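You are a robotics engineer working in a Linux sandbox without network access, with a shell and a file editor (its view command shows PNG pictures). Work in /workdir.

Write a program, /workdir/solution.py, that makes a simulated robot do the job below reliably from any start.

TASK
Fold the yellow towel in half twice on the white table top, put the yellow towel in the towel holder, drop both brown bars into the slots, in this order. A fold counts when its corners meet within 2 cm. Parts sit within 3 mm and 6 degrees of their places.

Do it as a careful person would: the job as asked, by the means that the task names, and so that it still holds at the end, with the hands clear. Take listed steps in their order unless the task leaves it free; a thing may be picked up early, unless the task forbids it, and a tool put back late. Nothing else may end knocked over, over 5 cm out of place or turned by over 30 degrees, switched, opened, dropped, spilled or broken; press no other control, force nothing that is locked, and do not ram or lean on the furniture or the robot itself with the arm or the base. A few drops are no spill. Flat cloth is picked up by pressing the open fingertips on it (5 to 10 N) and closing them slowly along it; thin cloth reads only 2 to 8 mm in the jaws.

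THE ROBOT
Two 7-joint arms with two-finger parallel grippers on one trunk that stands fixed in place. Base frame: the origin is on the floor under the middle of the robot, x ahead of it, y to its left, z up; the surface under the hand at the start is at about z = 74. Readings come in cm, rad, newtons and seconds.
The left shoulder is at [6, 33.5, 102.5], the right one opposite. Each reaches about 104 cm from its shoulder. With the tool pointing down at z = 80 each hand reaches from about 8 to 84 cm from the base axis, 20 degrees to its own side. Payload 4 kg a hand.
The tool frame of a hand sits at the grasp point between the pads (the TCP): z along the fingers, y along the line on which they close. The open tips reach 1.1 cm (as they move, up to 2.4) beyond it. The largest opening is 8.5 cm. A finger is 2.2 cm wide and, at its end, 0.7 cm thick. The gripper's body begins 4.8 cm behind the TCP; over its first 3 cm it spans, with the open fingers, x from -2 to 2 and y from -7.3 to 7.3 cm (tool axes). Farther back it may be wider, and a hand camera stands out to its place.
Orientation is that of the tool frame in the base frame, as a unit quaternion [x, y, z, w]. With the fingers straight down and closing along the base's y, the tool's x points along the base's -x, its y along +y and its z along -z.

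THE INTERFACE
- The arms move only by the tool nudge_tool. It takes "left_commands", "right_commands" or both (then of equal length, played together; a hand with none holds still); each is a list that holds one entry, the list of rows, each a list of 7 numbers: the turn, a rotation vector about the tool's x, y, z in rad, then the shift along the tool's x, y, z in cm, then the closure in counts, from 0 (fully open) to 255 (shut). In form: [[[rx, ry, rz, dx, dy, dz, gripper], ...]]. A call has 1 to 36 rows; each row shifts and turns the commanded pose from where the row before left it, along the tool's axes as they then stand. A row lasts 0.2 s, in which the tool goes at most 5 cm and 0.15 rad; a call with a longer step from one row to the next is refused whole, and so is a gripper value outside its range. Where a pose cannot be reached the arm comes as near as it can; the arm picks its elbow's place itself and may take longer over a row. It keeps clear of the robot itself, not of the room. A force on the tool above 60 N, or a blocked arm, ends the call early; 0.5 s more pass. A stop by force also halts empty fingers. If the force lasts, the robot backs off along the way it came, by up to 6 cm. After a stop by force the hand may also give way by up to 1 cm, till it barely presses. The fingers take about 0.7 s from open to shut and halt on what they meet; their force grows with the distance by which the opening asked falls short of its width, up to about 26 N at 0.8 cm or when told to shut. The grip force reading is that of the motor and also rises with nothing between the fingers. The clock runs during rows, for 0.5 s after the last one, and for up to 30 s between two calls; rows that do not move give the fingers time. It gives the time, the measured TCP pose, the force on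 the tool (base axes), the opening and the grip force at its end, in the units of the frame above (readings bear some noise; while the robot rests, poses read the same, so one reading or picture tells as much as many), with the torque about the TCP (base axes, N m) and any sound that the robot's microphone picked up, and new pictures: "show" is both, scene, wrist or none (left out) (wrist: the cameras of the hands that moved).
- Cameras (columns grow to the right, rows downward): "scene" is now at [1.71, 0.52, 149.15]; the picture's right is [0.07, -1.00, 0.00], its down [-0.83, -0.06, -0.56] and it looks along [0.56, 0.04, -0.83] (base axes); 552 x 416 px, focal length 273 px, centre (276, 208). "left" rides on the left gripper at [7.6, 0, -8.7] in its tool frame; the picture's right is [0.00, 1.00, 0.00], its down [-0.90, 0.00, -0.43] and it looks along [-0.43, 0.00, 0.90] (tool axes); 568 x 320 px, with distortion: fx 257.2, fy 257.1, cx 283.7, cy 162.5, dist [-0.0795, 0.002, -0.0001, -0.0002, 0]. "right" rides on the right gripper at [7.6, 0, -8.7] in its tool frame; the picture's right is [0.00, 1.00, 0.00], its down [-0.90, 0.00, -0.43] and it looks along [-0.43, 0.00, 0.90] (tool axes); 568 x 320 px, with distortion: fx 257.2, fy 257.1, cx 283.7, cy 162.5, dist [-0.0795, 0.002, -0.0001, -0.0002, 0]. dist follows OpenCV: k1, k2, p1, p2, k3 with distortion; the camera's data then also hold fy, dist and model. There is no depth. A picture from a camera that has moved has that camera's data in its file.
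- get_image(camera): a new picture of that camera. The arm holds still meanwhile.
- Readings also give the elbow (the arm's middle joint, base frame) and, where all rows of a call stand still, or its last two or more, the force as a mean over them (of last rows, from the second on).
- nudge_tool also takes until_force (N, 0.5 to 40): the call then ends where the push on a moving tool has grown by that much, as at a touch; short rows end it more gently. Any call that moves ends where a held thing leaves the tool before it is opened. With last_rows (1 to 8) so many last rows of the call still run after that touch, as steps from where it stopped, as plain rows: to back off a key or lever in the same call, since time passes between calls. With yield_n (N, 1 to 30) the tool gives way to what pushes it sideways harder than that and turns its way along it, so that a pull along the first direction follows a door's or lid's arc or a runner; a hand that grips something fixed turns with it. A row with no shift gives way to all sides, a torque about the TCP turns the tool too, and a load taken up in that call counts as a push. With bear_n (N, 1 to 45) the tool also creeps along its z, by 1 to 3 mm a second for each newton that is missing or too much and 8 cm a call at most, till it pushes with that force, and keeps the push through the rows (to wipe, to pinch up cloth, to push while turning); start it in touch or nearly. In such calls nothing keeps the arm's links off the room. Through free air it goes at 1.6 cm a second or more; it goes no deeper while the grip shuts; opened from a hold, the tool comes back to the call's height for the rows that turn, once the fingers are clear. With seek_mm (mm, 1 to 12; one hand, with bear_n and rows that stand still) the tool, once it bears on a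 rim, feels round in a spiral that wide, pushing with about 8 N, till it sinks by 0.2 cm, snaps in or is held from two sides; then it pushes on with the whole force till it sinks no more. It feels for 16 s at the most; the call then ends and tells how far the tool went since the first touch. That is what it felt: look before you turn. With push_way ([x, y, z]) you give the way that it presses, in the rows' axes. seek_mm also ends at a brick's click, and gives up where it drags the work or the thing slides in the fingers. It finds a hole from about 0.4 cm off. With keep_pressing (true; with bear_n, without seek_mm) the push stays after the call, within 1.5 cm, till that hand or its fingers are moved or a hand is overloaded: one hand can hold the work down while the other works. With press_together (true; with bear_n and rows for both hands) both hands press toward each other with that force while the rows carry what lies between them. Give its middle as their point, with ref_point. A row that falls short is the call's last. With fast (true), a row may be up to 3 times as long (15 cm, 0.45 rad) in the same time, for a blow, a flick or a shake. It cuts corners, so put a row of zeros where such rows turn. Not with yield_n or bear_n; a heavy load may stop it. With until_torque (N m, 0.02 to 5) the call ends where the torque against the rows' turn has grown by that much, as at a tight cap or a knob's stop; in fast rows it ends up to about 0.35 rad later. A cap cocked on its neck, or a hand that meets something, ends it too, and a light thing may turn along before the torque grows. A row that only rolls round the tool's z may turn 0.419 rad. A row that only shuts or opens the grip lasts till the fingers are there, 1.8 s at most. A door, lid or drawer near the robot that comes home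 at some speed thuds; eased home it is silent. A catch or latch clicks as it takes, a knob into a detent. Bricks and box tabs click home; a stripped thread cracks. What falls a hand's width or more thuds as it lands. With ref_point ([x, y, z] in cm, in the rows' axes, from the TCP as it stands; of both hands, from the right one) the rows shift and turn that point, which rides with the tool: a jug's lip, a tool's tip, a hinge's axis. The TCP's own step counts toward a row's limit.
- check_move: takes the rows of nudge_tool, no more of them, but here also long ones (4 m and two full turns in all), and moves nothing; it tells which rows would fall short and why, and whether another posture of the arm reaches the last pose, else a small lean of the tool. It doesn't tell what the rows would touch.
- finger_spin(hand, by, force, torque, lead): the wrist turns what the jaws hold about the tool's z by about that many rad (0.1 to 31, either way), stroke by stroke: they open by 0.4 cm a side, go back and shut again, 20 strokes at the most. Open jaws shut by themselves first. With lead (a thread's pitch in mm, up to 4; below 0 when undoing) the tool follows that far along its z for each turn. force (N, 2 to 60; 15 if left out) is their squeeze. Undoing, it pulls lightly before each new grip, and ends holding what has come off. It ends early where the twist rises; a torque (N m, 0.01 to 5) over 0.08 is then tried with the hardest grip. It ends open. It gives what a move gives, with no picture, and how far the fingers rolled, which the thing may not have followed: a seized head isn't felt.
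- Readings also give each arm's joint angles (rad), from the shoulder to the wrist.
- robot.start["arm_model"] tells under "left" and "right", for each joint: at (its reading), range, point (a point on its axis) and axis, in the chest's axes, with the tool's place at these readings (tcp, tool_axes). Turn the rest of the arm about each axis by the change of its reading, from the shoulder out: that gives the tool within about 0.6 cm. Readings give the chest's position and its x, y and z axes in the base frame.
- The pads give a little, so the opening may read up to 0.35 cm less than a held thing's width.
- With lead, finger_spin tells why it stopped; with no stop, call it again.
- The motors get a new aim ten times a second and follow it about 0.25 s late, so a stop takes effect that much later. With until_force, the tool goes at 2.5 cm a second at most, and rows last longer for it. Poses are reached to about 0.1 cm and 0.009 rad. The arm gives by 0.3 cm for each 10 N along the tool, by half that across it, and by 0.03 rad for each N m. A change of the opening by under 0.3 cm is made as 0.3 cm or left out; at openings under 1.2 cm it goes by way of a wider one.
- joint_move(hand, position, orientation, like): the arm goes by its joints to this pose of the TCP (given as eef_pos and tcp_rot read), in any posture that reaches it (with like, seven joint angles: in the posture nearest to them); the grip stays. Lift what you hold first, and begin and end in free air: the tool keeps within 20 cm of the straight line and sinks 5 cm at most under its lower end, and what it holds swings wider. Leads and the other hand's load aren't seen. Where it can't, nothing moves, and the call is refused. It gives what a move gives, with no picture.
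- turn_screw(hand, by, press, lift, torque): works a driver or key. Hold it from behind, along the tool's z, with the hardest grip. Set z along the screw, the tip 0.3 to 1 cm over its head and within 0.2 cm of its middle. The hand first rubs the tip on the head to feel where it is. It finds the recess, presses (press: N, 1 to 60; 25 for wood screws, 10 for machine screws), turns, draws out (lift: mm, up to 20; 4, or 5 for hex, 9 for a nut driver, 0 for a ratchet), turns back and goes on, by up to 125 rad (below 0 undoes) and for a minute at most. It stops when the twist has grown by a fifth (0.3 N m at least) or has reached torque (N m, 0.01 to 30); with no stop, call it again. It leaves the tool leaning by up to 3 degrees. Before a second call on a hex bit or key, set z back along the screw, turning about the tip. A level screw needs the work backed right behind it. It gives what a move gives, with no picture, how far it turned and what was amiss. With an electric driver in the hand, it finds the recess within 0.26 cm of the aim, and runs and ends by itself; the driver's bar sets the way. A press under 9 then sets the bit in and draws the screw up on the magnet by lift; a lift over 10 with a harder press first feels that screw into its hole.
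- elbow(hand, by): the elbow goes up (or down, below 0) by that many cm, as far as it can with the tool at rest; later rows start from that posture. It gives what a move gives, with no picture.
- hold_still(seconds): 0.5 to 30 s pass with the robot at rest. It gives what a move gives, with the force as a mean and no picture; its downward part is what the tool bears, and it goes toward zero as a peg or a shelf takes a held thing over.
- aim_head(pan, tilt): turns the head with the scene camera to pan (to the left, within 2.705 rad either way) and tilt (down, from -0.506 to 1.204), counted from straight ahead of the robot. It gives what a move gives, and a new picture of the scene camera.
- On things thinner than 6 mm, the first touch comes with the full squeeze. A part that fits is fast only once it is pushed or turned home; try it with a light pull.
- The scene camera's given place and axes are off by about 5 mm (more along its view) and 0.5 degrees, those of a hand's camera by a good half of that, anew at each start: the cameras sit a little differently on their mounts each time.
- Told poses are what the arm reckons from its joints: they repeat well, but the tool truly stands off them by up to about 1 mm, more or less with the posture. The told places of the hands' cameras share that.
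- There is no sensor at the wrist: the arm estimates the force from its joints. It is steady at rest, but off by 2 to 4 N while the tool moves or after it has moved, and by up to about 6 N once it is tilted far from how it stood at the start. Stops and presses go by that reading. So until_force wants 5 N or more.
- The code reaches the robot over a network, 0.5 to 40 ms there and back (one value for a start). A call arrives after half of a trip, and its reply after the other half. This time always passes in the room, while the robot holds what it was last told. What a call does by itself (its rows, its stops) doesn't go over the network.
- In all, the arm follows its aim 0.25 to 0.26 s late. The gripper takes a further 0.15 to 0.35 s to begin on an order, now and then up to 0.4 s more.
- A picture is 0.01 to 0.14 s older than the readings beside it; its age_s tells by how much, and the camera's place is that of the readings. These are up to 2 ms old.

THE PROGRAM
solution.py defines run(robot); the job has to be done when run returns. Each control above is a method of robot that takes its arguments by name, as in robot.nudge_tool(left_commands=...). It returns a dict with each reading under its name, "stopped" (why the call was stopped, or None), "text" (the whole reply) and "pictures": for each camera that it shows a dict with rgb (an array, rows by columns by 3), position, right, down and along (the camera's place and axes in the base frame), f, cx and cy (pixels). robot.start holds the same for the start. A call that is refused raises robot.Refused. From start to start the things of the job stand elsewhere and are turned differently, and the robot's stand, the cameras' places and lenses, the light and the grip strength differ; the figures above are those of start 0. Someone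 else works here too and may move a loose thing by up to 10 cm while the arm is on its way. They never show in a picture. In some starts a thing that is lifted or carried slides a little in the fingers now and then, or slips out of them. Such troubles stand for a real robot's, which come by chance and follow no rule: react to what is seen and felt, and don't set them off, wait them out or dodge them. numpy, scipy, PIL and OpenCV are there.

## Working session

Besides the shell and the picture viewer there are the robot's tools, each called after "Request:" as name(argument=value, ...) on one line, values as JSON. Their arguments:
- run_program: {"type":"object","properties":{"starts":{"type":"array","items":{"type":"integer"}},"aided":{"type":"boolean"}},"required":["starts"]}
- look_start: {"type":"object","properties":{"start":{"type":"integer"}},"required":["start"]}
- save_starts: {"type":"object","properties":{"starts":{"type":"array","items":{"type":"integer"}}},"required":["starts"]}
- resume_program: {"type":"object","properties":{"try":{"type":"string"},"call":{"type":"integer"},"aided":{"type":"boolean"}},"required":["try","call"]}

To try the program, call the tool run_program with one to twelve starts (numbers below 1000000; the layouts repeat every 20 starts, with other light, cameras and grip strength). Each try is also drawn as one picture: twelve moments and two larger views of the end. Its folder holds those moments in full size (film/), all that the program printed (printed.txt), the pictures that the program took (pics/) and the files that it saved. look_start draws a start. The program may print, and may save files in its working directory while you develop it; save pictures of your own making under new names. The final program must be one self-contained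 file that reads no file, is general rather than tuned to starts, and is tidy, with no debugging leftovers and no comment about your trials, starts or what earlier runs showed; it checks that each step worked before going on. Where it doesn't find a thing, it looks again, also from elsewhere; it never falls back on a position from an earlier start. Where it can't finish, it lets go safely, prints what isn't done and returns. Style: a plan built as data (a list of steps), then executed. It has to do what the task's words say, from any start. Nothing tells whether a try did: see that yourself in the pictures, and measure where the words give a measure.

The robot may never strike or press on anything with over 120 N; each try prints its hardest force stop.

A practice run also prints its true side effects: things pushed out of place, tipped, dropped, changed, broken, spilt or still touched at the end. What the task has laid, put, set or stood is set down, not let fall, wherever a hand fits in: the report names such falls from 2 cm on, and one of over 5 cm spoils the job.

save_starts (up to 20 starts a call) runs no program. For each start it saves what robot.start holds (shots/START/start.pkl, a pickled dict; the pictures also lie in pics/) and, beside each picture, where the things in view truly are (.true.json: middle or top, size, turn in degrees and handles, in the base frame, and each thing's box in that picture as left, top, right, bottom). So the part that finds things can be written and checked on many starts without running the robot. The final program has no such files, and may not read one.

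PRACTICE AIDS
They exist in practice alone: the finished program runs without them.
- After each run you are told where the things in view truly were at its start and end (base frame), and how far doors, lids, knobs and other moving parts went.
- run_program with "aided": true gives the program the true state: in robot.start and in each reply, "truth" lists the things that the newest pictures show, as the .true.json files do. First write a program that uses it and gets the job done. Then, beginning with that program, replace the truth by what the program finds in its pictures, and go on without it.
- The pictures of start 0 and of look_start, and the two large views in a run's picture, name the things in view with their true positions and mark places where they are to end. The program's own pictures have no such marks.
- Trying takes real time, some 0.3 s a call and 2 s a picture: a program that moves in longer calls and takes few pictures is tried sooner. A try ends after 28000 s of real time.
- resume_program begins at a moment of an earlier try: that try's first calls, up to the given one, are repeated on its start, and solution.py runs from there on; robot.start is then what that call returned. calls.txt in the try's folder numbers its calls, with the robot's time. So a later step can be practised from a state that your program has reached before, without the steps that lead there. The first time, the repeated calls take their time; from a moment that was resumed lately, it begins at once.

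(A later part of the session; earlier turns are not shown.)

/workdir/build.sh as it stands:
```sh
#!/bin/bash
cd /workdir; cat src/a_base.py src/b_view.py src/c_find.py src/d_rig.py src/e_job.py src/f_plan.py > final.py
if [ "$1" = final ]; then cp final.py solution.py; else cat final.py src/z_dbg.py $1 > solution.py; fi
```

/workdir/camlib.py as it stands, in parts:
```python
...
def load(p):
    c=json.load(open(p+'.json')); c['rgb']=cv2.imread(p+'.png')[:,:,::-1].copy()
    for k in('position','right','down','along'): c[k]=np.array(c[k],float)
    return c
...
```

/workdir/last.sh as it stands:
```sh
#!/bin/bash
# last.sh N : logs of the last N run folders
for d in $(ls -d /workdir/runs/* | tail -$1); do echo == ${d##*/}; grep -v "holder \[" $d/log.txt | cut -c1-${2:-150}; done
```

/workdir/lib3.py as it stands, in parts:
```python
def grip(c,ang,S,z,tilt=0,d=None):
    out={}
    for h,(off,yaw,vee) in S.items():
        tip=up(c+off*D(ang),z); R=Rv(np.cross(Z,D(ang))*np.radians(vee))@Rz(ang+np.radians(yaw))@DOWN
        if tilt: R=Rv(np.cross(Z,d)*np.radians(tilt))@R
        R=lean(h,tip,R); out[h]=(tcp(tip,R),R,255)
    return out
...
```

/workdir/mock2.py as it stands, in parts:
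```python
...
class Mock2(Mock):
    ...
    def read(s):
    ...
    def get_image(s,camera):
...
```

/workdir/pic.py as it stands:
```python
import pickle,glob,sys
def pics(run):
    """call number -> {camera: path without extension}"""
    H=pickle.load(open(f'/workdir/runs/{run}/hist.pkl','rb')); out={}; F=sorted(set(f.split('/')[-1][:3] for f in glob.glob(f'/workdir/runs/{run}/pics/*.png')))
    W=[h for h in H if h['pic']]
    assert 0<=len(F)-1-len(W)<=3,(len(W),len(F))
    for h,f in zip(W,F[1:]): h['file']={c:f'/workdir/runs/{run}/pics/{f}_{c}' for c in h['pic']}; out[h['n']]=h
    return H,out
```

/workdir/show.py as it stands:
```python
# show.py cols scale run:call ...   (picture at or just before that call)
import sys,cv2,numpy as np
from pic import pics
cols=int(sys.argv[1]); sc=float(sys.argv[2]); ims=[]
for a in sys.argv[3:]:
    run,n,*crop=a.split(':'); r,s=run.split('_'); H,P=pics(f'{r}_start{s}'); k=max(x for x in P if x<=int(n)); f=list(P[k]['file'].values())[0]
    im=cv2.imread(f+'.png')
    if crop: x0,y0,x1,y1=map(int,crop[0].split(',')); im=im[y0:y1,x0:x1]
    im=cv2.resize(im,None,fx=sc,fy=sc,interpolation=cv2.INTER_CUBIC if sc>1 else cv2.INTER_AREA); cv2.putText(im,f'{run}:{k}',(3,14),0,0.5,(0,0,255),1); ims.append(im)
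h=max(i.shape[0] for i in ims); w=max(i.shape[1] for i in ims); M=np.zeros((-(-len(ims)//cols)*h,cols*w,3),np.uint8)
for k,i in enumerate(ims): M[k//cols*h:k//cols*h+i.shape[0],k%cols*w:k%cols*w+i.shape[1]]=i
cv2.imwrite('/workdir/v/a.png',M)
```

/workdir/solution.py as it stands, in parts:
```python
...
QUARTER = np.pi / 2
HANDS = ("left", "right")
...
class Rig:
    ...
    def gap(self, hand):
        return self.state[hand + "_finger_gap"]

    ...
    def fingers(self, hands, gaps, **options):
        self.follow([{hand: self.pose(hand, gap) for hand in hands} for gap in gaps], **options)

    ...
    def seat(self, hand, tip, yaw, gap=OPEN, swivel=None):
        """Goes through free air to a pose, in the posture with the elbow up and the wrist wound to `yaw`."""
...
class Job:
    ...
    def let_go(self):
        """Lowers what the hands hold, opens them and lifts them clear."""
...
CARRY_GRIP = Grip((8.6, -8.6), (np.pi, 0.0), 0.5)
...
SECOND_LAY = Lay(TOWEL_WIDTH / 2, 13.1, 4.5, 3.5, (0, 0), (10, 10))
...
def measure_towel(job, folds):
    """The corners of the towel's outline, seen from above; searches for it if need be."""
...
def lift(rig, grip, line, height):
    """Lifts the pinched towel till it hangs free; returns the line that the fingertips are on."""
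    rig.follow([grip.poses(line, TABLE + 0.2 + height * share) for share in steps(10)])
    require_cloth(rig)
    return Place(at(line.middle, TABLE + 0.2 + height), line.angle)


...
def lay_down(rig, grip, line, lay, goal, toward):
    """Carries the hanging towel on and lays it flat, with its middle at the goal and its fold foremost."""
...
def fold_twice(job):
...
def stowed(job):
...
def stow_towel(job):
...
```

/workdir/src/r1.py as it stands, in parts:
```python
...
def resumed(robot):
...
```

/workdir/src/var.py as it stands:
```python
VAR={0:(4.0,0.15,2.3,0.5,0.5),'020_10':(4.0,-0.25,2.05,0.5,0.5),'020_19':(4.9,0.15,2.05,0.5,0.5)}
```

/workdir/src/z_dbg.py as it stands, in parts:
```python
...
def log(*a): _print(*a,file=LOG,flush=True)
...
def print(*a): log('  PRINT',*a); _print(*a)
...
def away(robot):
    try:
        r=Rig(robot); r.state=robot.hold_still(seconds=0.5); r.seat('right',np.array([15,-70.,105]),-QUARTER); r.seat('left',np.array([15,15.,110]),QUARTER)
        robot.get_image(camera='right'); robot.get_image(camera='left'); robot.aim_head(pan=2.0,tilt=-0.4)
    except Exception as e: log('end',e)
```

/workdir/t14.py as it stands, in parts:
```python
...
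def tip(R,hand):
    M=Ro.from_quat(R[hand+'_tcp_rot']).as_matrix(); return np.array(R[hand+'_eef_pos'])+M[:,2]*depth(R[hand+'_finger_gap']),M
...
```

View /workdir/runs/024_start19/film.png

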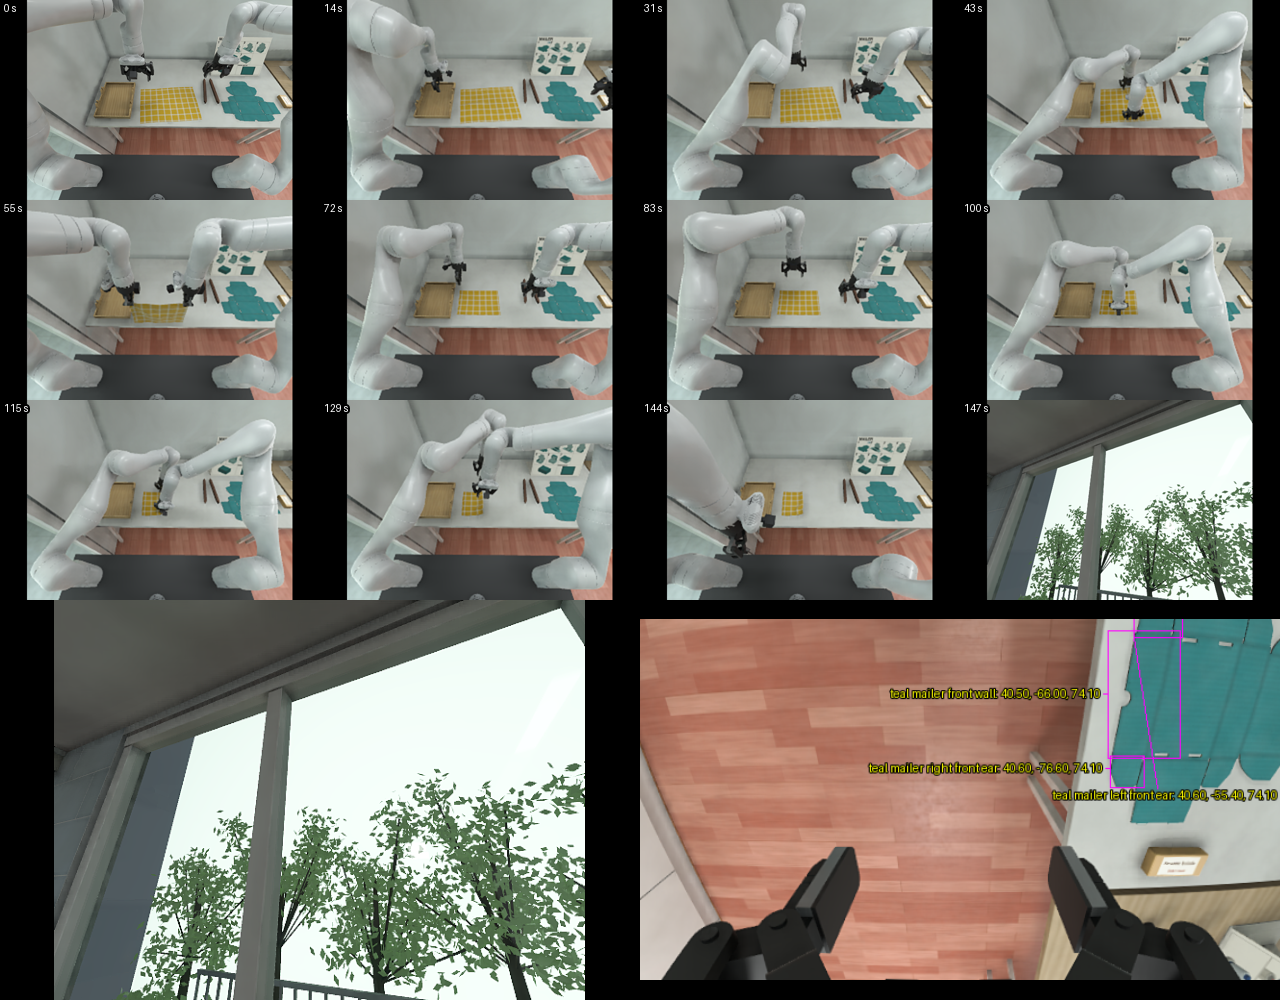

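```bash
cd /workdir && python3 t17.py 020 2>&1 | grep "T  in" | cut -c1-190; cat t15.py | head -30; python3 t15.py 013 012 2>&1 | cut -c1-190 | head -40; python3 show.py 3 1 020_7:80 020_10:80 020_14:80 020_15:80 020_19:80 023_10:32
```

```text
    T  in [1.8 1.8 1.3 1.2] len [10.7 9.7 10.2 10.6] g0.35/0.94 take [0.1 -0.3 -0.3 -0.2] y [0.4 0.4 0.5] x [0.9 0.9 0.7] M 1.0
    T  in [0.6 0.9 0.2 0.4] len [11.0 8.7 10.5 10.6] g0.72/0.43 take [-0.0 -0.1 -0.2 -0.1] y [0.8 0.2 -0.6] x [0.4 -0.4 -0.2] M 1.6
    T  in [1.6 1.8 1.2 1.5] len [10.4 9.2 9.8 10.1] g0.92/1.03 take [0.1 -0.1 -0.1 -0.3] y [-3.9 -4.3 -0.7] x [11.7 10.4 1.1] M 12.3
    T  in [2.8 1.8 1.8 1.9] len [9.4 10.0 10.6 10.9] g0.95/0.61 take [0.1 0.1 0.1 0.2] y [1.7 1.8 1.7] x [0.7 1.0 1.6] M 2.4
    T  in [1.3 2.5 1.7 1.5] len [10.8 7.8 9.8 10.9] g0.68/0.44 take [-0.3 -1.1 -1.1 -1.1] y [1.6 1.1 -0.4] x [0.8 0.3 -0.5] M 2.4
import sys,pickle,glob,re,numpy as np
from t14 import tw,tip
def M(e): return np.linalg.norm(e[:,None]-e[None],axis=2).max()
for run in sys.argv[1:]:
  for d in sorted(glob.glob(f'runs/{run}_start*'),key=lambda d:int(d.split('start')[1])):
    H=pickle.load(open(d+'/hist.pkl','rb'))
    v=open(d+'/log.txt').readline().split(')')[0]
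    s=d[5:].ljust(12)+v.ljust(11)
    for i,h in enumerate(H):
        if h[0]=='bear' and i+1<len(H):
            c=tw([x[1] for x in H[:i] if x[0].endswith(' up')][-1]); p,Q=tip(h[1],'right'); q,_=tip(h[1],'left'); u=(q-p); u[2]=0; u/=np.linalg.norm(u); n=np.cross([0,0,1],u)
            w=abs((c-p)@n)-h[1]['right_finger_gap']/2
            e=[x[1] for x in H[i:] if x[0].endswith(' up')]
            R=H[i+1][1]
            s+=' | in %.1f..%.1f len %.1f g%.2f/%.2f %.1f>%s'%(((p-c)@u).min(),((p-c)@u).max(),w.mean(),R['left_finger_gap'],R['right_finger_gap'],M(c),'%.1f'%M(tw(e[0])) if e else '-')
    print(s)
013_start0  (4.3, 0.3   | in 0.7..1.6 len 10.7 g0.48/0.40 1.7>2.1 | in 0.3..1.4 len 9.8 g1.08/0.44 2.1>11.4
013_start1  (4.7, 0.3   | in 1.4..1.8 len 9.3 g0.39/0.76 1.1>1.1 | in 1.4..2.2 len 8.4 g0.53/1.09 1.1>2.1 | in 0.3..1.6 len 8.1 g1.12/1.09 2.1>3.3
013_start3  (3.9, 0.45  | in -1.8..0.5 len 10.6 g0.40/1.00 2.2>11.0
013_start5  (4.3, 0.45  | in 1.5..2.0 len 9.8 g0.61/0.80 1.0>1.5 | in 1.4..2.3 len 8.9 g0.84/0.84 1.5>2.9 | in 0.8..2.3 len 8.3 g0.84/0.47 2.9>1.4
013_start6  (4.3, 0.45  | in 1.0..2.1 len 10.0 g0.45/0.45 1.8>1.8 | in -0.0..1.7 len 10.0 g0.75/0.68 1.8>5.1 | in -2.8..1.2 len 9.7 g0.85/1.25 5.1>4.4
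013_start7  (3.9, 0.3   | in 1.3..1.8 len 10.2 g0.35/0.90 1.2>1.0 | in 1.2..1.7 len 10.0 g0.74/0.51 1.0>4.0 | in 0.1..0.8 len 10.3 g0.35/1.21 4.0>1.3
013_start10 (4.3, 0.15  | in 1.3..1.8 len 9.8 g0.72/0.76 1.1>0.6 | in 1.6..2.0 len 9.0 g0.79/0.76 0.6>3.3 | in -1.7..1.4 len 9.5 g1.08/0.68 3.3>1.1
013_start11 (7.6, 0.3   | in 1.6..2.1 len 6.4 g0.76/0.76 1.3>0.7 | in 1.9..2.4 len 4.4 g0.72/1.44 0.7>1.9 | in 1.8..2.2 len 1.1 g0.80/1.32 1.9>5.1
013_start12 (4.3, 0.3   | in 1.1..1.8 len 10.0 g0.83/0.76 1.1>0.7 | in 1.2..1.7 len 9.5 g0.86/0.94 0.7>1.8 | in 0.5..0.9 len 9.2 g0.94/0.86 1.8>2.1
013_start14 (4.7, 0.45  | in 1.2..1.7 len 9.6 g0.55/0.84 1.2>1.6 | in 1.2..2.6 len 8.5 g0.89/0.89 1.6>2.5 | in 0.5..1.3 len 8.7 g1.08/1.08 2.5>2.7
013_start15 (4.3, 0.6   | in 1.5..1.9 len 9.8 g0.91/0.84 1.2>0.9 | in 1.9..2.3 len 9.1 g0.61/0.87 0.9>1.4 | in 1.4..2.3 len 8.6 g0.65/1.06 1.4>2.8
013_start19 (7.6, 0.45  | in 1.2..1.8 len 6.4 g0.76/0.72 1.1>0.6 | in 1.6..2.0 len 5.0 g0.72/0.80 0.6>1.3 | in 1.5..2.2 len 3.1 g0.80/1.01 1.3>1.6
012_start0  (4.3, 0.3   | in 2.3..2.8 len 10.2 g0.00/0.44 1.3>18.9 | in -12.2..-1.5 len 6.9 g0.00/0.00 18.9>19.1 | in -9.9..6.1 len 0.7 g0.00/0.59 19.1>28.8
012_start1  (4.7, 0.3   | in 2.3..2.9 len 9.5 g0.00/0.25 1.1>15.2
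012_start3  (3.9, 0.45  | in 0.2..1.4 len 10.6 g0.00/0.00 1.7>1.7 | in 1.0..2.4 len -1.1 g0.00/0.00 1.7>1.8 | in -0.1..1.4 len 11.1 g0.00/0.00 1.8>1.8
012_start5  (4.3, 0.45  | in 1.4..1.9 len 10.1 g0.25/0.80 1.2>17.7 | in -1.8..2.0 len 7.3 g0.25/0.80 17.7>7.1 | in 1.0..4.5 len 7.5 g0.00/0.00 7.1>7.1
012_start6  (4.3, 0.45  | in 2.6..3.0 len 10.1 g0.00/0.00 1.2>1.2 | in 1.7..2.0 len -1.4 g0.40/0.60 1.2>17.0 | in 1.4..2.9 len 5.5 g0.00/0.00 17.0>17.0
012_start7  (3.9, 0.3  
012_start10 (4.3, 0.15  | in 2.8..3.4 len 10.5 g0.00/0.43 1.5>19.4
012_start11 (7.6, 0.3   | in 1.1..1.9 len 7.1 g0.44/0.84 1.8>7.1 | in 3.7..5.2 len 0.4 g0.00/0.76 7.1>3.9 | in -2.6..-0.8 len -2.9 g0.00/0.00 3.9>3.9
012_start12 (4.3, 0.3   | in 3.9..4.4 len 10.1 g0.00/0.58 1.2>15.0 | in -6.0..-0.2 len 1.8 g4.93/4.82 15.0>15.2 | in -3.4..4.7 len 9.7 g0.00/0.36 15.2>18.3
012_start14 (4.7, 0.45  | in 1.6..2.4 len 10.0 g0.00/0.48 1.6>17.7 | in -8.1..1.8 len 1.9 g5.28/5.28 17.7>17.7 | in -7.5..7.2 len 2.7 g0.00/0.60 17.7>17.2
012_start15 (4.3, 0.6   | in 3.7..4.2 len 10.1 g0.00/0.19 1.2>9.5
012_start19 (7.6, 0.45  | in 1.4..2.6 len 7.5 g0.00/0.61 1.6>10.0
```

View /workdir/v/a.png

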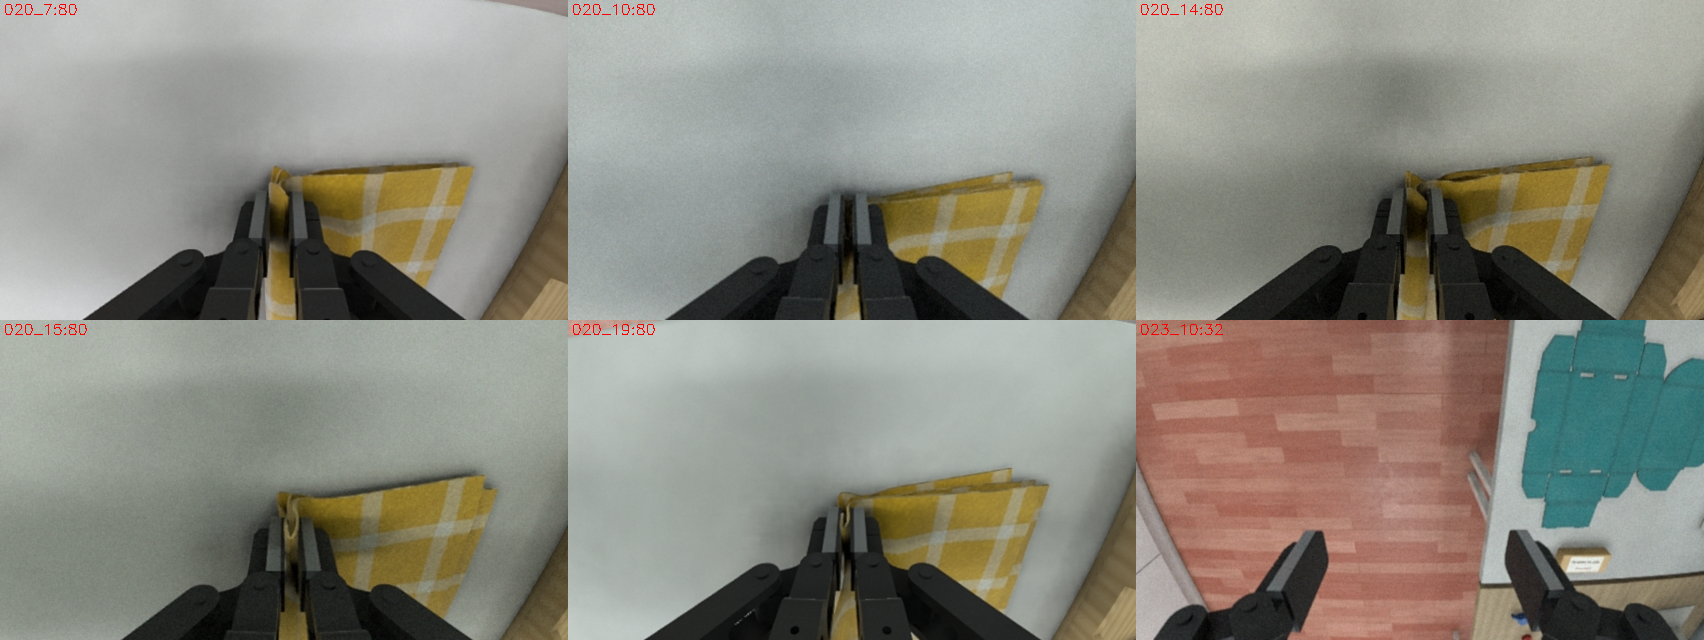

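```bash
cd /workdir && sed -i 's/assert 0<=len(F)-1-len(W)<=3,(len(W),len(F))/off=1 if "020"<run[:3] and not glob.glob(f"\/workdir\/runs\/{run}\/pics\/000_scene.png") else 0/; s/zip(W,F\[1:\])/zip(W,F[1-off:])/' pic.py; ls runs/023_start10/pics | head -5; python3 show.py 4 2.2 020_7:58:190,70,380,230 020_10:58:190,70,380,230 020_19:58:190,70,380,230 023_10:14:190,70,380,230 020_7:68:190,70,380,230 020_10:68:190,70,380,230 020_19:68:190,70,380,230 023_10:24:190,70,380,230
```

```text
064_left.json
064_left.png
068_left.json
068_left.png
074_right.json
```

View /workdir/v/a.png

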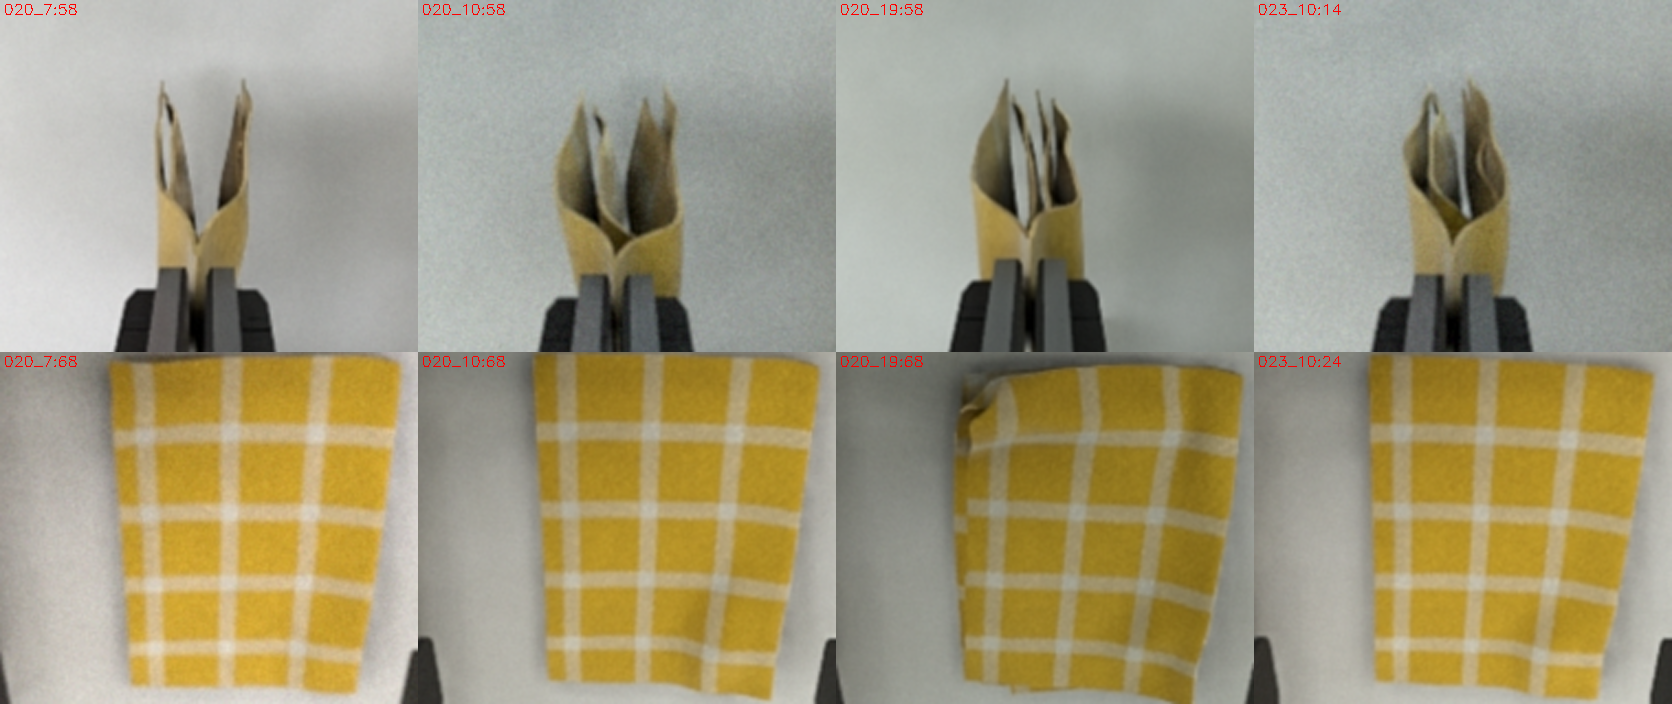

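```bash
cd /workdir && ls runs/013_start7 *.py | tr '\n' ' '; python3 - <<'E'
import pickle,numpy as np
from t14 import tip,tw
H=pickle.load(open('runs/013_start7/hist.pkl','rb'))
for h in H[:24]:
    R=h[1]
    if 'left_eef_pos' in R:
        p,M=tip(R,'right'); q,N=tip(R,'left'); print(h[0],R['t'],np.round(p,2),np.round(q,2),'d %.2f'%np.linalg.norm(p-q),R['right_finger_gap'],R['left_finger_gap'],np.round(M[:,2],2),np.round(N[:,2],2))
for r in('020_start7','020_start10','020_start19'):
  H=pickle.load(open(f'runs/{r}/hist.pkl','rb')); print(r)
  for h in H[51:62]:
    R=h['r']
    if 'left_eef_pos' in R:
        p,M=tip(R,'right'); q,N=tip(R,'left'); print(h['n'],R['t'],np.round(p,2),np.round(q,2),'d %.2f'%np.linalg.norm(p-q),R['right_finger_gap'],R['left_finger_gap'],np.round(M[:,2],2),np.round(N[:,2],2))
E
```

```text
camlib.py col.py dry.py exp.py f1.py final.py fitik.py kin.py lg.py lg2.py lg3.py lib0.py lib1.py lib2.py lib3.py lib4.py lib5.py lib6.py mkres.py mkres2.py mock.py mock2.py mont.py off.py pic.py seg.py show.py solution.py t1.py t10.py t11.py t12.py t13.py t14.py t15.py t16.py t17.py t18.py t19.py t2.py t20.py t3.py t4.py t5.py t6.py t7.py t8.py t9.py truthlib.py  runs/013_start7: calls.txt film film.png hist.pkl log.txt pics printed.txt solution.py seat 16.2 [ 43.68 -27.49  96.29] [63.7   4.51 96.35] d 37.74 8.5 8.5 [-0.  0. -1.] [ 0. -0. -1.]
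closed 29.4 [40.71 -9.96 74.18] [ 67.11 -11.12  74.33] d 26.42 0.23 0.23 [ 0.01  0.   -1.  ] [ 0.18 -0.01 -0.98]
F1 lift 32.1 [ 40.6  -10.08  97.75] [ 66.82 -10.87  97.42] d 26.24 0.23 0.23 [-0.01 -0.   -1.  ] [ 0.23 -0.17 -0.96]
F1 over 37.6 [ 34.62 -18.09  98.  ] [34.51  8.01 98.04] d 26.10 0.23 0.23 [ 0. -0. -1.] [ 0.01  0.   -1.  ]
F1 laid 45.2 [ 61.02 -17.96  74.66] [61.    8.07 74.56] d 26.03 0.23 0.23 [-0.17  0.   -0.98] [-0.17 -0.   -0.98]
F1 up 48.7 [ 61.12 -18.05  84.81] [61.09  7.99 84.78] d 26.04 3.55 3.51 [-0.17  0.   -0.98] [-0.17 -0.   -0.98]
seat 55.5 [ 42.43 -12.98  94.34] [61.49  3.03 94.4 ] d 24.88 8.5 8.5 [ 0.  0. -1.] [ 0.01  0.   -1.  ]
closed 65.0 [43.58 -4.79 74.29] [60.94 -4.96 74.23] d 17.36 0.39 0.35 [ 0.  0. -1.] [ 0.01 -0.   -1.  ]
F2 lift 67.5 [43.51 -4.87 91.84] [60.58 -4.81 91.45] d 17.07 0.35 0.35 [-0.01  0.   -1.  ] [-0.01  0.01 -1.  ]
F2 over 71.7 [43.82 11.13 91.9 ] [61.07 11.13 92.02] d 17.25 0.35 0.35 [ 0.   -0.01 -1.  ] [ 0.  0. -1.]
F2 laid 78.0 [44.05 -8.99 74.8 ] [61.03 -9.16 74.76] d 16.99 0.43 0.35 [ 0.    0.18 -0.98] [ 0.06  0.12 -0.99]
F2 up 82.8 [44.05 -8.95 84.75] [61.04 -9.16 84.82] d 17.00 3.51 3.55 [ 0.    0.18 -0.98] [ 0.06  0.12 -0.99]
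bear 87.8 [43.42 -8.55 74.26] [61.16 -8.86 74.19] d 17.74 4.84 4.88 [ 0.    0.06 -1.  ] [ 0.    0.05 -1.  ]
closed 91.1 [43.6  -6.81 74.39] [61.07 -7.13 74.27] d 17.47 0.9 0.35 [ 0.01  0.17 -0.99] [-0.    0.17 -0.99]
T1 lift 93.8 [43.45 -6.74 92.74] [61.12 -6.77 92.44] d 17.68 0.86 0.35 [-0.01  0.01 -1.  ] [ 0.04 -0.02 -1.  ]
T1 over 98.0 [43.69  8.81 92.85] [61.2   8.85 93.12] d 17.51 0.86 0.35 [ 0.    0.17 -0.99] [ 0.    0.17 -0.99]
T1 laid 103.3 [43.68 -7.22 74.88] [61.2  -7.24 74.75] d 17.52 0.86 0.39 [ 0.    0.17 -0.99] [ 0.03  0.14 -0.99]
T1 up 106.8 [43.74 -7.36 85.11] [61.21 -7.24 84.81] d 17.47 4.06 4.02 [ 0.    0.17 -0.99] [ 0.03  0.14 -0.99]
bear 111.8 [43.61 -7.38 74.27] [61.21 -7.71 74.16] d 17.61 4.88 4.8 [-0.    0.06 -1.  ] [ 0.    0.05 -1.  ]
closed 115.2 [43.73 -5.55 74.37] [61.18 -5.92 74.22] d 17.45 0.51 0.74 [ 0.01  0.17 -0.99] [ 0.    0.17 -0.98]
T2 lift 118.1 [43.5  -5.6  92.74] [61.27 -5.58 92.51] d 17.76 0.47 0.62 [ 0.  0. -1.] [ 0.02 -0.01 -1.  ]
T2 over 122.2 [ 43.79 -15.82  93.06] [ 61.28 -16.    93.08] d 17.49 0.47 0.62 [-0.   -0.18 -0.98] [ 0.07 -0.24 -0.97]
T2 laid 127.9 [43.69  0.13 74.97] [61.42  0.27 74.78] d 17.73 0.43 0.66 [ 0.01 -0.18 -0.98] [ 0.   -0.18 -0.98]
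T2 up 132.4 [43.72  0.12 84.98] [61.3   0.34 84.91] d 17.58 3.98 4.1 [ 0.   -0.18 -0.98] [ 0.   -0.18 -0.98]
020_start7
52 105.6 [43.53 -5.02 74.91] [60.74 -4.92 75.  ] d 17.21 3.43 3.43 [ 0. -0. -1.] [ 0.  0. -1.]
53 107.8 [43.61 -4.95 74.28] [60.83 -5.02 74.22] d 17.22 3.47 3.47 [ 0.  0. -1.] [ 0.01  0.   -1.  ]
54 110.5 [43.64 -4.85 74.28] [60.88 -5.13 74.24] d 17.24 0.39 0.35 [ 0.01  0.   -1.  ] [ 0.   -0.01 -1.  ]
55 112.0 [43.64 -4.86 74.28] [60.88 -5.13 74.24] d 17.24 0.39 0.35 [ 0.01  0.   -1.  ] [ 0.   -0.01 -1.  ]
57 115.4 [43.63 -5.02 91.77] [60.68 -4.91 91.52] d 17.05 0.39 0.35 [-0.01  0.   -1.  ] [-0.    0.01 -1.  ]
59 119.6 [43.95 11.13 91.84] [61.15 11.09 92.  ] d 17.20 0.39 0.35 [ 0.  0. -1.] [ 0. -0. -1.]
60 125.8 [43.82 -8.97 74.91] [60.99 -8.96 74.7 ] d 17.17 0.39 0.35 [ 0.    0.18 -0.98] [ 0.06  0.13 -0.99]
61 127.3 [43.8  -9.02 75.01] [60.99 -8.97 74.8 ] d 17.19 3.78 3.74 [-0.    0.17 -0.99] [ 0.06  0.13 -0.99]
62 129.2 [43.82 -9.08 84.97] [60.97 -9.02 84.84] d 17.15 3.78 3.74 [ 0.    0.17 -0.99] [ 0.06  0.13 -0.99]
020_start10
52 90.9 [40.82 -5.24 75.03] [57.87 -5.22 74.98] d 17.06 4.04 4.04 [-0. -0. -1.] [-0. -0. -1.]
53 93.0 [40.8  -5.2  74.24] [57.94 -5.25 74.19] d 17.14 4.08 4.04 [ 0. -0. -1.] [-0. -0. -1.]
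54 96.5 [40.88 -5.18 74.28] [58.   -5.17 74.19] d 17.12 0.24 0.4 [ 0.01 -0.   -1.  ] [-0.   -0.01 -1.  ]
55 98.1 [40.87 -5.18 74.29] [58.   -5.16 74.2 ] d 17.13 0.24 0.4 [ 0.01 -0.   -1.  ] [-0.   -0.01 -1.  ]
57 101.3 [40.8  -5.25 91.7 ] [57.91 -5.27 91.53] d 17.12 0.24 0.4 [-0.    0.01 -1.  ] [-0.  0. -1.]
59 105.5 [41.31 11.05 91.98] [58.54 10.9  92.04] d 17.23 0.24 0.4 [ 0. -0. -1.] [-0.  0. -1.]
60 111.6 [41.31 -9.18 74.79] [58.56 -9.08 74.77] d 17.25 0.24 0.4 [ 0.    0.17 -0.98] [ 0.02  0.16 -0.99]
61 113.1 [41.3  -9.11 74.92] [58.54 -9.19 74.84] d 17.24 3.84 3.79 [-0.    0.17 -0.98] [ 0.02  0.16 -0.99]
62 115.1 [41.35 -9.15 84.97] [58.64 -9.14 84.9 ] d 17.29 3.84 3.79 [ 0.    0.17 -0.98] [ 0.02  0.16 -0.99]
020_start19
52 88.7 [43.82 -0.16 75.  ] [ 6.098e+01 -7.000e-02  7.500e+01] d 17.15 4.92 4.88 [ 0.  0. -1.] [ 0.  0. -1.]
53 90.8 [43.89 -0.15 74.25] [61.05 -0.12 74.2 ] d 17.16 4.96 4.92 [ 0.  0. -1.] [ 0.01  0.   -1.  ]
54 99.5 [43.96 -0.2  74.3 ] [61.09 -0.18 74.28] d 17.13 0.32 0.65 [ 0.    0.01 -1.  ] [ 0. -0. -1.]
55 101.5 [43.96 -0.2  74.3 ] [61.04 -0.16 74.29] d 17.09 0.32 0.32 [ 0.    0.01 -1.  ] [ 0. -0. -1.]
57 104.7 [ 4.368e+01 -4.000e-02  9.159e+01] [60.86 -0.1  91.69] d 17.18 0.32 0.32 [-0. -0. -1.] [-0.    0.01 -1.  ]
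59 108.8 [44.   16.   92.01] [61.23 16.13 91.95] d 17.23 0.32 0.32 [ 0. -0. -1.] [ 0. -0. -1.]
60 115.0 [43.97 -3.96 74.69] [61.17 -4.06 74.63] d 17.20 0.32 0.32 [ 0.    0.18 -0.98] [-0.    0.18 -0.98]
61 116.5 [43.93 -4.03 74.8 ] [61.23 -4.05 74.78] d 17.30 3.8 3.84 [-0.    0.18 -0.98] [ 0.    0.18 -0.98]
62 118.4 [43.99 -4.08 84.81] [61.25 -4.09 84.81] d 17.26 3.8 3.84 [ 0.    0.18 -0.98] [ 0.    0.18 -0.98]
```

```bash
cd /workdir && python3 - <<'E'
s=open('src/z_dbg.py').read()
s=s.replace("r.seat('right',np.array([15,-70.,105]),-QUARTER); r.seat('left',np.array([15,15.,110]),QUARTER)","r.seat('right',np.array([30,-65.,100]),-QUARTER); r.seat('right',np.array([3,-78.,92]),-QUARTER)")
s=s.replace("robot.get_image(camera='right'); robot.get_image(camera='left'); robot.aim_head","robot.get_image(camera='right'); robot.aim_head")
open('src/z_dbg.py','w').write(s)
E
cat > src/x4b.py <<'E'
def fold(job, grip, line, lay, goal, toward):
    job.towel = goal
    wide=grip._replace(spans=(grip.spans[0]+V['pull'],grip.spans[1]))
    lay_down(job.rig, wide, lift(job.rig, wide, line, lay.hang + 4.7), lay, goal, toward)
def run(robot):
    global SECOND_GAP,SECOND_SHIFT,SECOND_GRIP,CARRY_GRIP,HEM_INSET,V,SECOND_LAY,CLOTH_PRESS
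    job,name=resumed(robot)
    V=dict(gap=4.9,lat=0.15,inset=2.05,hold=0.,pull=0.,tilt=10,drag=3.5,press=7,span=8.6,T=0); V.update(VAR); log('VAR',VAR)
    SECOND_GAP,SECOND_SHIFT,HEM_INSET,CLOTH_PRESS=V['gap'],V['lat'],V['inset'],V['press']
    SECOND_GRIP=SECOND_GRIP._replace(hold=V['hold'],spans=(V['span'],-V['span'])); SECOND_LAY=SECOND_LAY._replace(tilts_last=(V['tilt'],)*2,drag=V['drag'])
    try:
        TAG[0]='fold again'; fold_twice(job)
        if V['T']: TAG[0]='put'; stow_towel(job); stowed(job)
        else: measure_towel(job,2)
        if V.get('cal'):
            for g in (0.9,0.7,0.5,0.3): job.rig.fingers(HANDS,[2,2,g,g,g]); log(g,job.rig.gap('left'),job.rig.gap('right'),job.rig.state['left_grasp_force'],job.rig.state['right_grasp_force'])
    except (Trouble,robot.Refused) as e: log('trouble',e); job.let_go()
    pickle.dump(HIST,open('hist.pkl','wb')); away(robot)
E
cat > var.sh <<'E'
#!/bin/bash
cd /workdir; echo "VAR=dict($1)" > src/var.py; ./build.sh "src/r1.py src/var.py src/x4b.py"; python3 -c "import ast;ast.parse(open('solution.py').read())"; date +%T
E
chmod +x var.sh; ./var.sh "pull=0.6,cal=1"
```

```text
19:38:58
```

Request:
resume_program(try="020_start19", call=47, aided=true)

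```text
start 19: the program ran to its end; ended at 149 s after 34 calls; force stops 0; side effects: none; picture: runs/025_start19/film.png
truly, at the start (base frame, cm): yellow towel middle [51.5, -7.7, 74.1], its own corners [[64.4, 14.3, 74.1], [35.2, 11.8, 74.1], [38.6, -29.4, 74.1], [67.8, -27.3, 74.1]], 100% lying open; white table top top [68.5, -26.5, 74.0], turned 90.0 degrees; towel holder top [54.0, 30.5, 74.8], turned 90.0 degrees; holder bar middle [63.5, -36.1, 75.0], turned 171.0 degrees; holder bar middle [63.6, -43.4, 75.0], turned -178.0 degrees; teal mailer left inner wall middle [48.5, -48.8, 74.1], turned to 0.0 degrees (shut 90.0, open 0.0); teal mailer left wall top middle [48.5, -51.7, 74.1], turned to 0.0 degrees (shut 90.0, open 0.0); teal mailer left outer wall middle [48.5, -54.7, 74.1], turned to -0.0 degrees (shut 90.0, open 0.0); teal mailer left back ear middle [56.4, -55.4, 74.1], turned to 0.0 degrees (shut 90.0, open 0.0); teal mailer left lid wing middle [64.6, -56.6, 74.1], turned to 0.0 degrees (shut 90.0, open 0.0); teal mailer left front ear middle [40.6, -55.4, 74.1], turned to -0.0 degrees (shut 90.0, open 0.0); towel holder middle [54.0, 30.5, 77.0], turned -90.0 degrees; teal mailer back wall middle [56.6, -66.0, 74.1], turned to -0.0 degrees (shut 90.0, open 0.0); teal mailer middle [48.5, -66.0, 74.1], turned -90.0 degrees; teal mailer lid middle [64.5, -66.0, 74.1], turned to -0.0 degrees (shut 90.0, open 0.0); teal mailer front wall middle [40.5, -66.0, 74.1], turned to 0.0 degrees (shut 90.0, open 0.0)
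truly, at the end (base frame, cm): yellow towel middle [51.8, 1.8, 74.4], its own corners [[41.5, 9.4, 74.4], [41.2, 6.5, 74.1], [42.2, 8.8, 74.1], [41.9, 9.3, 74.2]], 25% lying open; white table top top [68.5, -26.5, 74.0], turned 90.0 degrees; towel holder top [54.0, 30.5, 74.8], turned 90.0 degrees; holder bar middle [63.5, -36.1, 75.0], turned 171.0 degrees; towel holder middle [54.0, 30.5, 77.0], turned -90.0 degrees; teal mailer right front ear middle [40.6, -76.6, 74.1], turned to -0.0 degrees (shut 90.0, open 0.0); teal mailer front wall middle [40.5, -66.0, 74.1], turned to 0.0 degrees (shut 90.0, open 0.0)
truly, parts that move: teal mailer left inner wall turns from 90 (shut) to 0 (open) degrees: 0 at the start, 0 to 0 on the way, 0 at the end; teal mailer left wall top turns from 90 (shut) to 0 (open) degrees: 0 at the start, 0 to 0 on the way, 0 at the end; teal mailer left outer wall turns from 90 (shut) to 0 (open) degrees: -0 at the start, -0 to -0 on the way, -0 at the end; teal mailer left back ear turns from 90 (shut) to 0 (open) degrees: 0 at the start, 0 to 0 on the way, 0 at the end; teal mailer left lid wing turns from 90 (shut) to 0 (open) degrees: 0 at the start, 0 to 0 on the way, 0 at the end; teal mailer left front ear turns from 90 (shut) to 0 (open) degrees: -0 at the start, -0 to -0 on the way, -0 at the end; teal mailer back wall turns from 90 (shut) to 0 (open) degrees: -0 at the start, -0 to -0 on the way, -0 at the end; teal mailer lid turns from 90 (shut) to 0 (open) degrees: -0 at the start, -0 to -0 on the way, -0 at the end
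```

```bash
cd /workdir && ./var.sh "lat=-0.15"
```

```text
19:42:17
```

Request:
resume_program(try="020_start19", call=47, aided=true)

```text
start 19: the program ran to its end; ended at 133 s after 29 calls; force stops 0; side effects: none; picture: runs/026_start19/film.png
truly, at the start (base frame, cm): yellow towel middle [51.5, -7.7, 74.1], its own corners [[64.4, 14.3, 74.1], [35.2, 11.8, 74.1], [38.6, -29.4, 74.1], [67.8, -27.3, 74.1]], 100% lying open; white table top top [68.5, -26.5, 74.0], turned 90.0 degrees; towel holder top [54.0, 30.5, 74.8], turned 90.0 degrees; holder bar middle [63.5, -36.1, 75.0], turned 171.0 degrees; holder bar middle [63.6, -43.4, 75.0], turned -178.0 degrees; teal mailer left inner wall middle [48.5, -48.8, 74.1], turned to 0.0 degrees (shut 90.0, open 0.0); teal mailer left wall top middle [48.5, -51.7, 74.1], turned to 0.0 degrees (shut 90.0, open 0.0); teal mailer left outer wall middle [48.5, -54.7, 74.1], turned to -0.0 degrees (shut 90.0, open 0.0); teal mailer left back ear middle [56.4, -55.4, 74.1], turned to 0.0 degrees (shut 90.0, open 0.0); teal mailer left lid wing middle [64.6, -56.6, 74.1], turned to 0.0 degrees (shut 90.0, open 0.0); teal mailer left front ear middle [40.6, -55.4, 74.1], turned to -0.0 degrees (shut 90.0, open 0.0); towel holder middle [54.0, 30.5, 77.0], turned -90.0 degrees; teal mailer back wall middle [56.6, -66.0, 74.1], turned to -0.0 degrees (shut 90.0, open 0.0); teal mailer middle [48.5, -66.0, 74.1], turned -90.0 degrees; teal mailer lid middle [64.5, -66.0, 74.1], turned to -0.0 degrees (shut 90.0, open 0.0); teal mailer front wall middle [40.5, -66.0, 74.1], turned to 0.0 degrees (shut 90.0, open 0.0)
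truly, at the end (base frame, cm): yellow towel middle [51.7, 2.1, 74.4], its own corners [[41.4, 9.6, 74.6], [41.5, 8.4, 74.1], [42.2, 9.1, 74.2], [42.1, 9.4, 74.4]], 25% lying open; white table top top [68.5, -26.5, 74.0], turned 90.0 degrees; towel holder top [54.0, 30.5, 74.8], turned 90.0 degrees; holder bar middle [63.5, -36.1, 75.0], turned 171.0 degrees; towel holder middle [54.0, 30.5, 77.0], turned -90.0 degrees; teal mailer right front ear middle [40.6, -76.6, 74.1], turned to -0.0 degrees (shut 90.0, open 0.0); teal mailer front wall middle [40.5, -66.0, 74.1], turned to 0.0 degrees (shut 90.0, open 0.0)
truly, parts that move: teal mailer left inner wall turns from 90 (shut) to 0 (open) degrees: 0 at the start, 0 to 0 on the way, 0 at the end; teal mailer left wall top turns from 90 (shut) to 0 (open) degrees: 0 at the start, 0 to 0 on the way, 0 at the end; teal mailer left outer wall turns from 90 (shut) to 0 (open) degrees: -0 at the start, -0 to -0 on the way, -0 at the end; teal mailer left back ear turns from 90 (shut) to 0 (open) degrees: 0 at the start, 0 to 0 on the way, 0 at the end; teal mailer left lid wing turns from 90 (shut) to 0 (open) degrees: 0 at the start, 0 to 0 on the way, 0 at the end; teal mailer left front ear turns from 90 (shut) to 0 (open) degrees: -0 at the start, -0 to -0 on the way, -0 at the end; teal mailer back wall turns from 90 (shut) to 0 (open) degrees: -0 at the start, -0 to -0 on the way, -0 at the end; teal mailer lid turns from 90 (shut) to 0 (open) degrees: -0 at the start, -0 to -0 on the way, -0 at the end
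```

```bash
cd /workdir; ./last.sh 2 | grep -v "#4 towel"
```

```text
== 025_start19
020_19
VAR {'pull': 0.6, 'cal': 1}
   #12 gaps 0.32 0.32 36.8 12.2
   #14 hang [[0.5,-1.0,-0.7],[0.9,-2.0,-0.7],[0.0,-2.8,-0.1]] gaps 0.32 0.32 36.5 13.2
 #24 towel sides [20.4,14.8,21.5,15.0] mid-err [-0.1,0.0] own [[0.4,-0.1,-0.2],[0.7,-0.6,-0.3],[-0.3,-2.9,-0.3]] F1 0.5 2.5 M 2.9 top 77.0
0.9 0.84 0.97 0.2 0.0
0.7 0.65 0.72 0.0 0.0
0.5 0.51 0.44 0.1 0.0
0.3 0.21 0.29 0.0 0.0
== 026_start19
020_19
VAR {'lat': -0.15}
   #12 gaps 0.32 0.44 36.5 33.9
   #14 hang [[0.4,0.0,-0.4],[0.5,-0.4,-0.3],[-0.1,-0.6,-0.3]] gaps 0.32 0.44 37.1 34.1
 #24 towel sides [20.7,15.0,20.9,14.9] mid-err [0.1,-0.2] own [[0.7,-0.2,-0.2],[0.8,-0.5,-0.4],[0.1,-1.2,-0.5]] F1 0.8 1.0 M 1.3 top 76.1
```

```bash
cd /workdir && for r in 002_start0 003_start0 004_start5 005_start5 006_start0 007_start5 008_start5 009_start0 010_start5 011_start0 012_start0; do echo == $r; grep -nE "VAR|VARS|gap ?=" runs/$r/solution.py | tail -4 | cut -c1-260; done; for s in 0 1 2 3 4 5 6 7 10 12 14 19; do head -1 runs/009_start$s/log.txt | cut -c1-120; done
```

```text
== 002_start0
== 003_start0
47:    gap=4.0
== 004_start5
52:   (50,3.5):dict(yaw=0,gap=3.5,a=0.6,s=2.2,tilt=40),
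53:   (55,-1.5):dict(yaw=90,gap=3.5,a=1.5,s=1.2,tilt=0),
54:   (55,3.5):dict(yaw=90,gap=3.5,a=1.5,s=1.2,tilt=40),}
58:    c=np.array(t['own_corners']); gap=v['gap']
== 005_start5
61:   (50,3.5):dict(gap=4,tilt=20,drag=1.3,gap2=5.5),
62:   (55,-1.5):dict(gap=3,tilt=0,drag=1.1,gap2=3),
63:   (55,3.5):dict(gap=5,tilt=20,drag=1.1,gap2=7),}
79:    c=np.array(t['own_corners']); gap=v['gap']
== 006_start0
== 007_start5
== 008_start5
152:V={(50,-1.5):dict(p2=PA,t2=0,gap=7,off=4.2,f=10,pt=PA,tt=0),
153:   (50,3.5):dict(p2=PB,t2=0,gap=5.5,off=3.4,f=10,pt=PA,tt=0),
154:   (55,-1.5):dict(p2=PC,t2=40,gap=6,off=2.6,f=10,pt=PA,tt=0),
155:   (45,-6.5):dict(p2=PA,t2=40,gap=8.4,off=4.9,f=15,pt=PA,tt=0),}
== 009_start0
229:        gap=6; inner=w-5.6
== 010_start5
243:VAR=[(0,15,1.2,0),(0,15,0.8,4),(0,0,0.5,4),(0,45,1.0,0),(45,45,1.0,0),(45,55,1.0,4),(0,45,1.0,4)]
246:    t=towel(robot.start); H=np.array(thing(robot.start,'towel holder')[0]['centre']); kind,gap=LAY[tuple(t['centre'][:2])]; log(kind,gap,H)
251:        for i,v in enumerate(VAR): lay3(b,e,np.pi/2,S,back,L,74,*v,tag,again=i<len(VAR)-1)
== 011_start0
286:VAR={0:(4.4,4.9,'a'),5:(5,4.9,'a'),7:(4.4,4.9,'a'),3:(5,4.9,'a'),1:(4.4,4.9,'a'),14:(5,8.5,'a'),
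301:    t=towel(robot.start); H=np.array(thing(robot.start,'towel holder')[0]['centre']); k=LAY[tuple(t['centre'][:2])]; g1,g2,kind=VAR[k]; log(kind,g1,g2,H)
== 012_start0
321:VAR={0:(4.3,0.3),5:(4.3,0.45),7:(3.9,0.3),3:(3.9,0.45),1:(4.7,0.3),14:(4.7,0.45),
334:    t=towel(robot.start); H=np.array(thing(robot.start,'towel holder')[0]['centre']); k=LAY[tuple(t['centre'][:2])]; v=VAR[k]; log(v,H)
A [59.  35.5 77. ]
D [39.  30.5 77. ]
E [39.  35.5 77. ]
C [54.  40.5 77. ]
F [44.  30.5 77. ]
A [49.  40.5 77. ]
D [49.  35.5 77. ]
B [54.  25.5 77. ]
C [49.  25.5 77. ]
B [54.  40.5 77. ]
F [49.  35.5 77. ]
E [54.  30.5 77. ]
```

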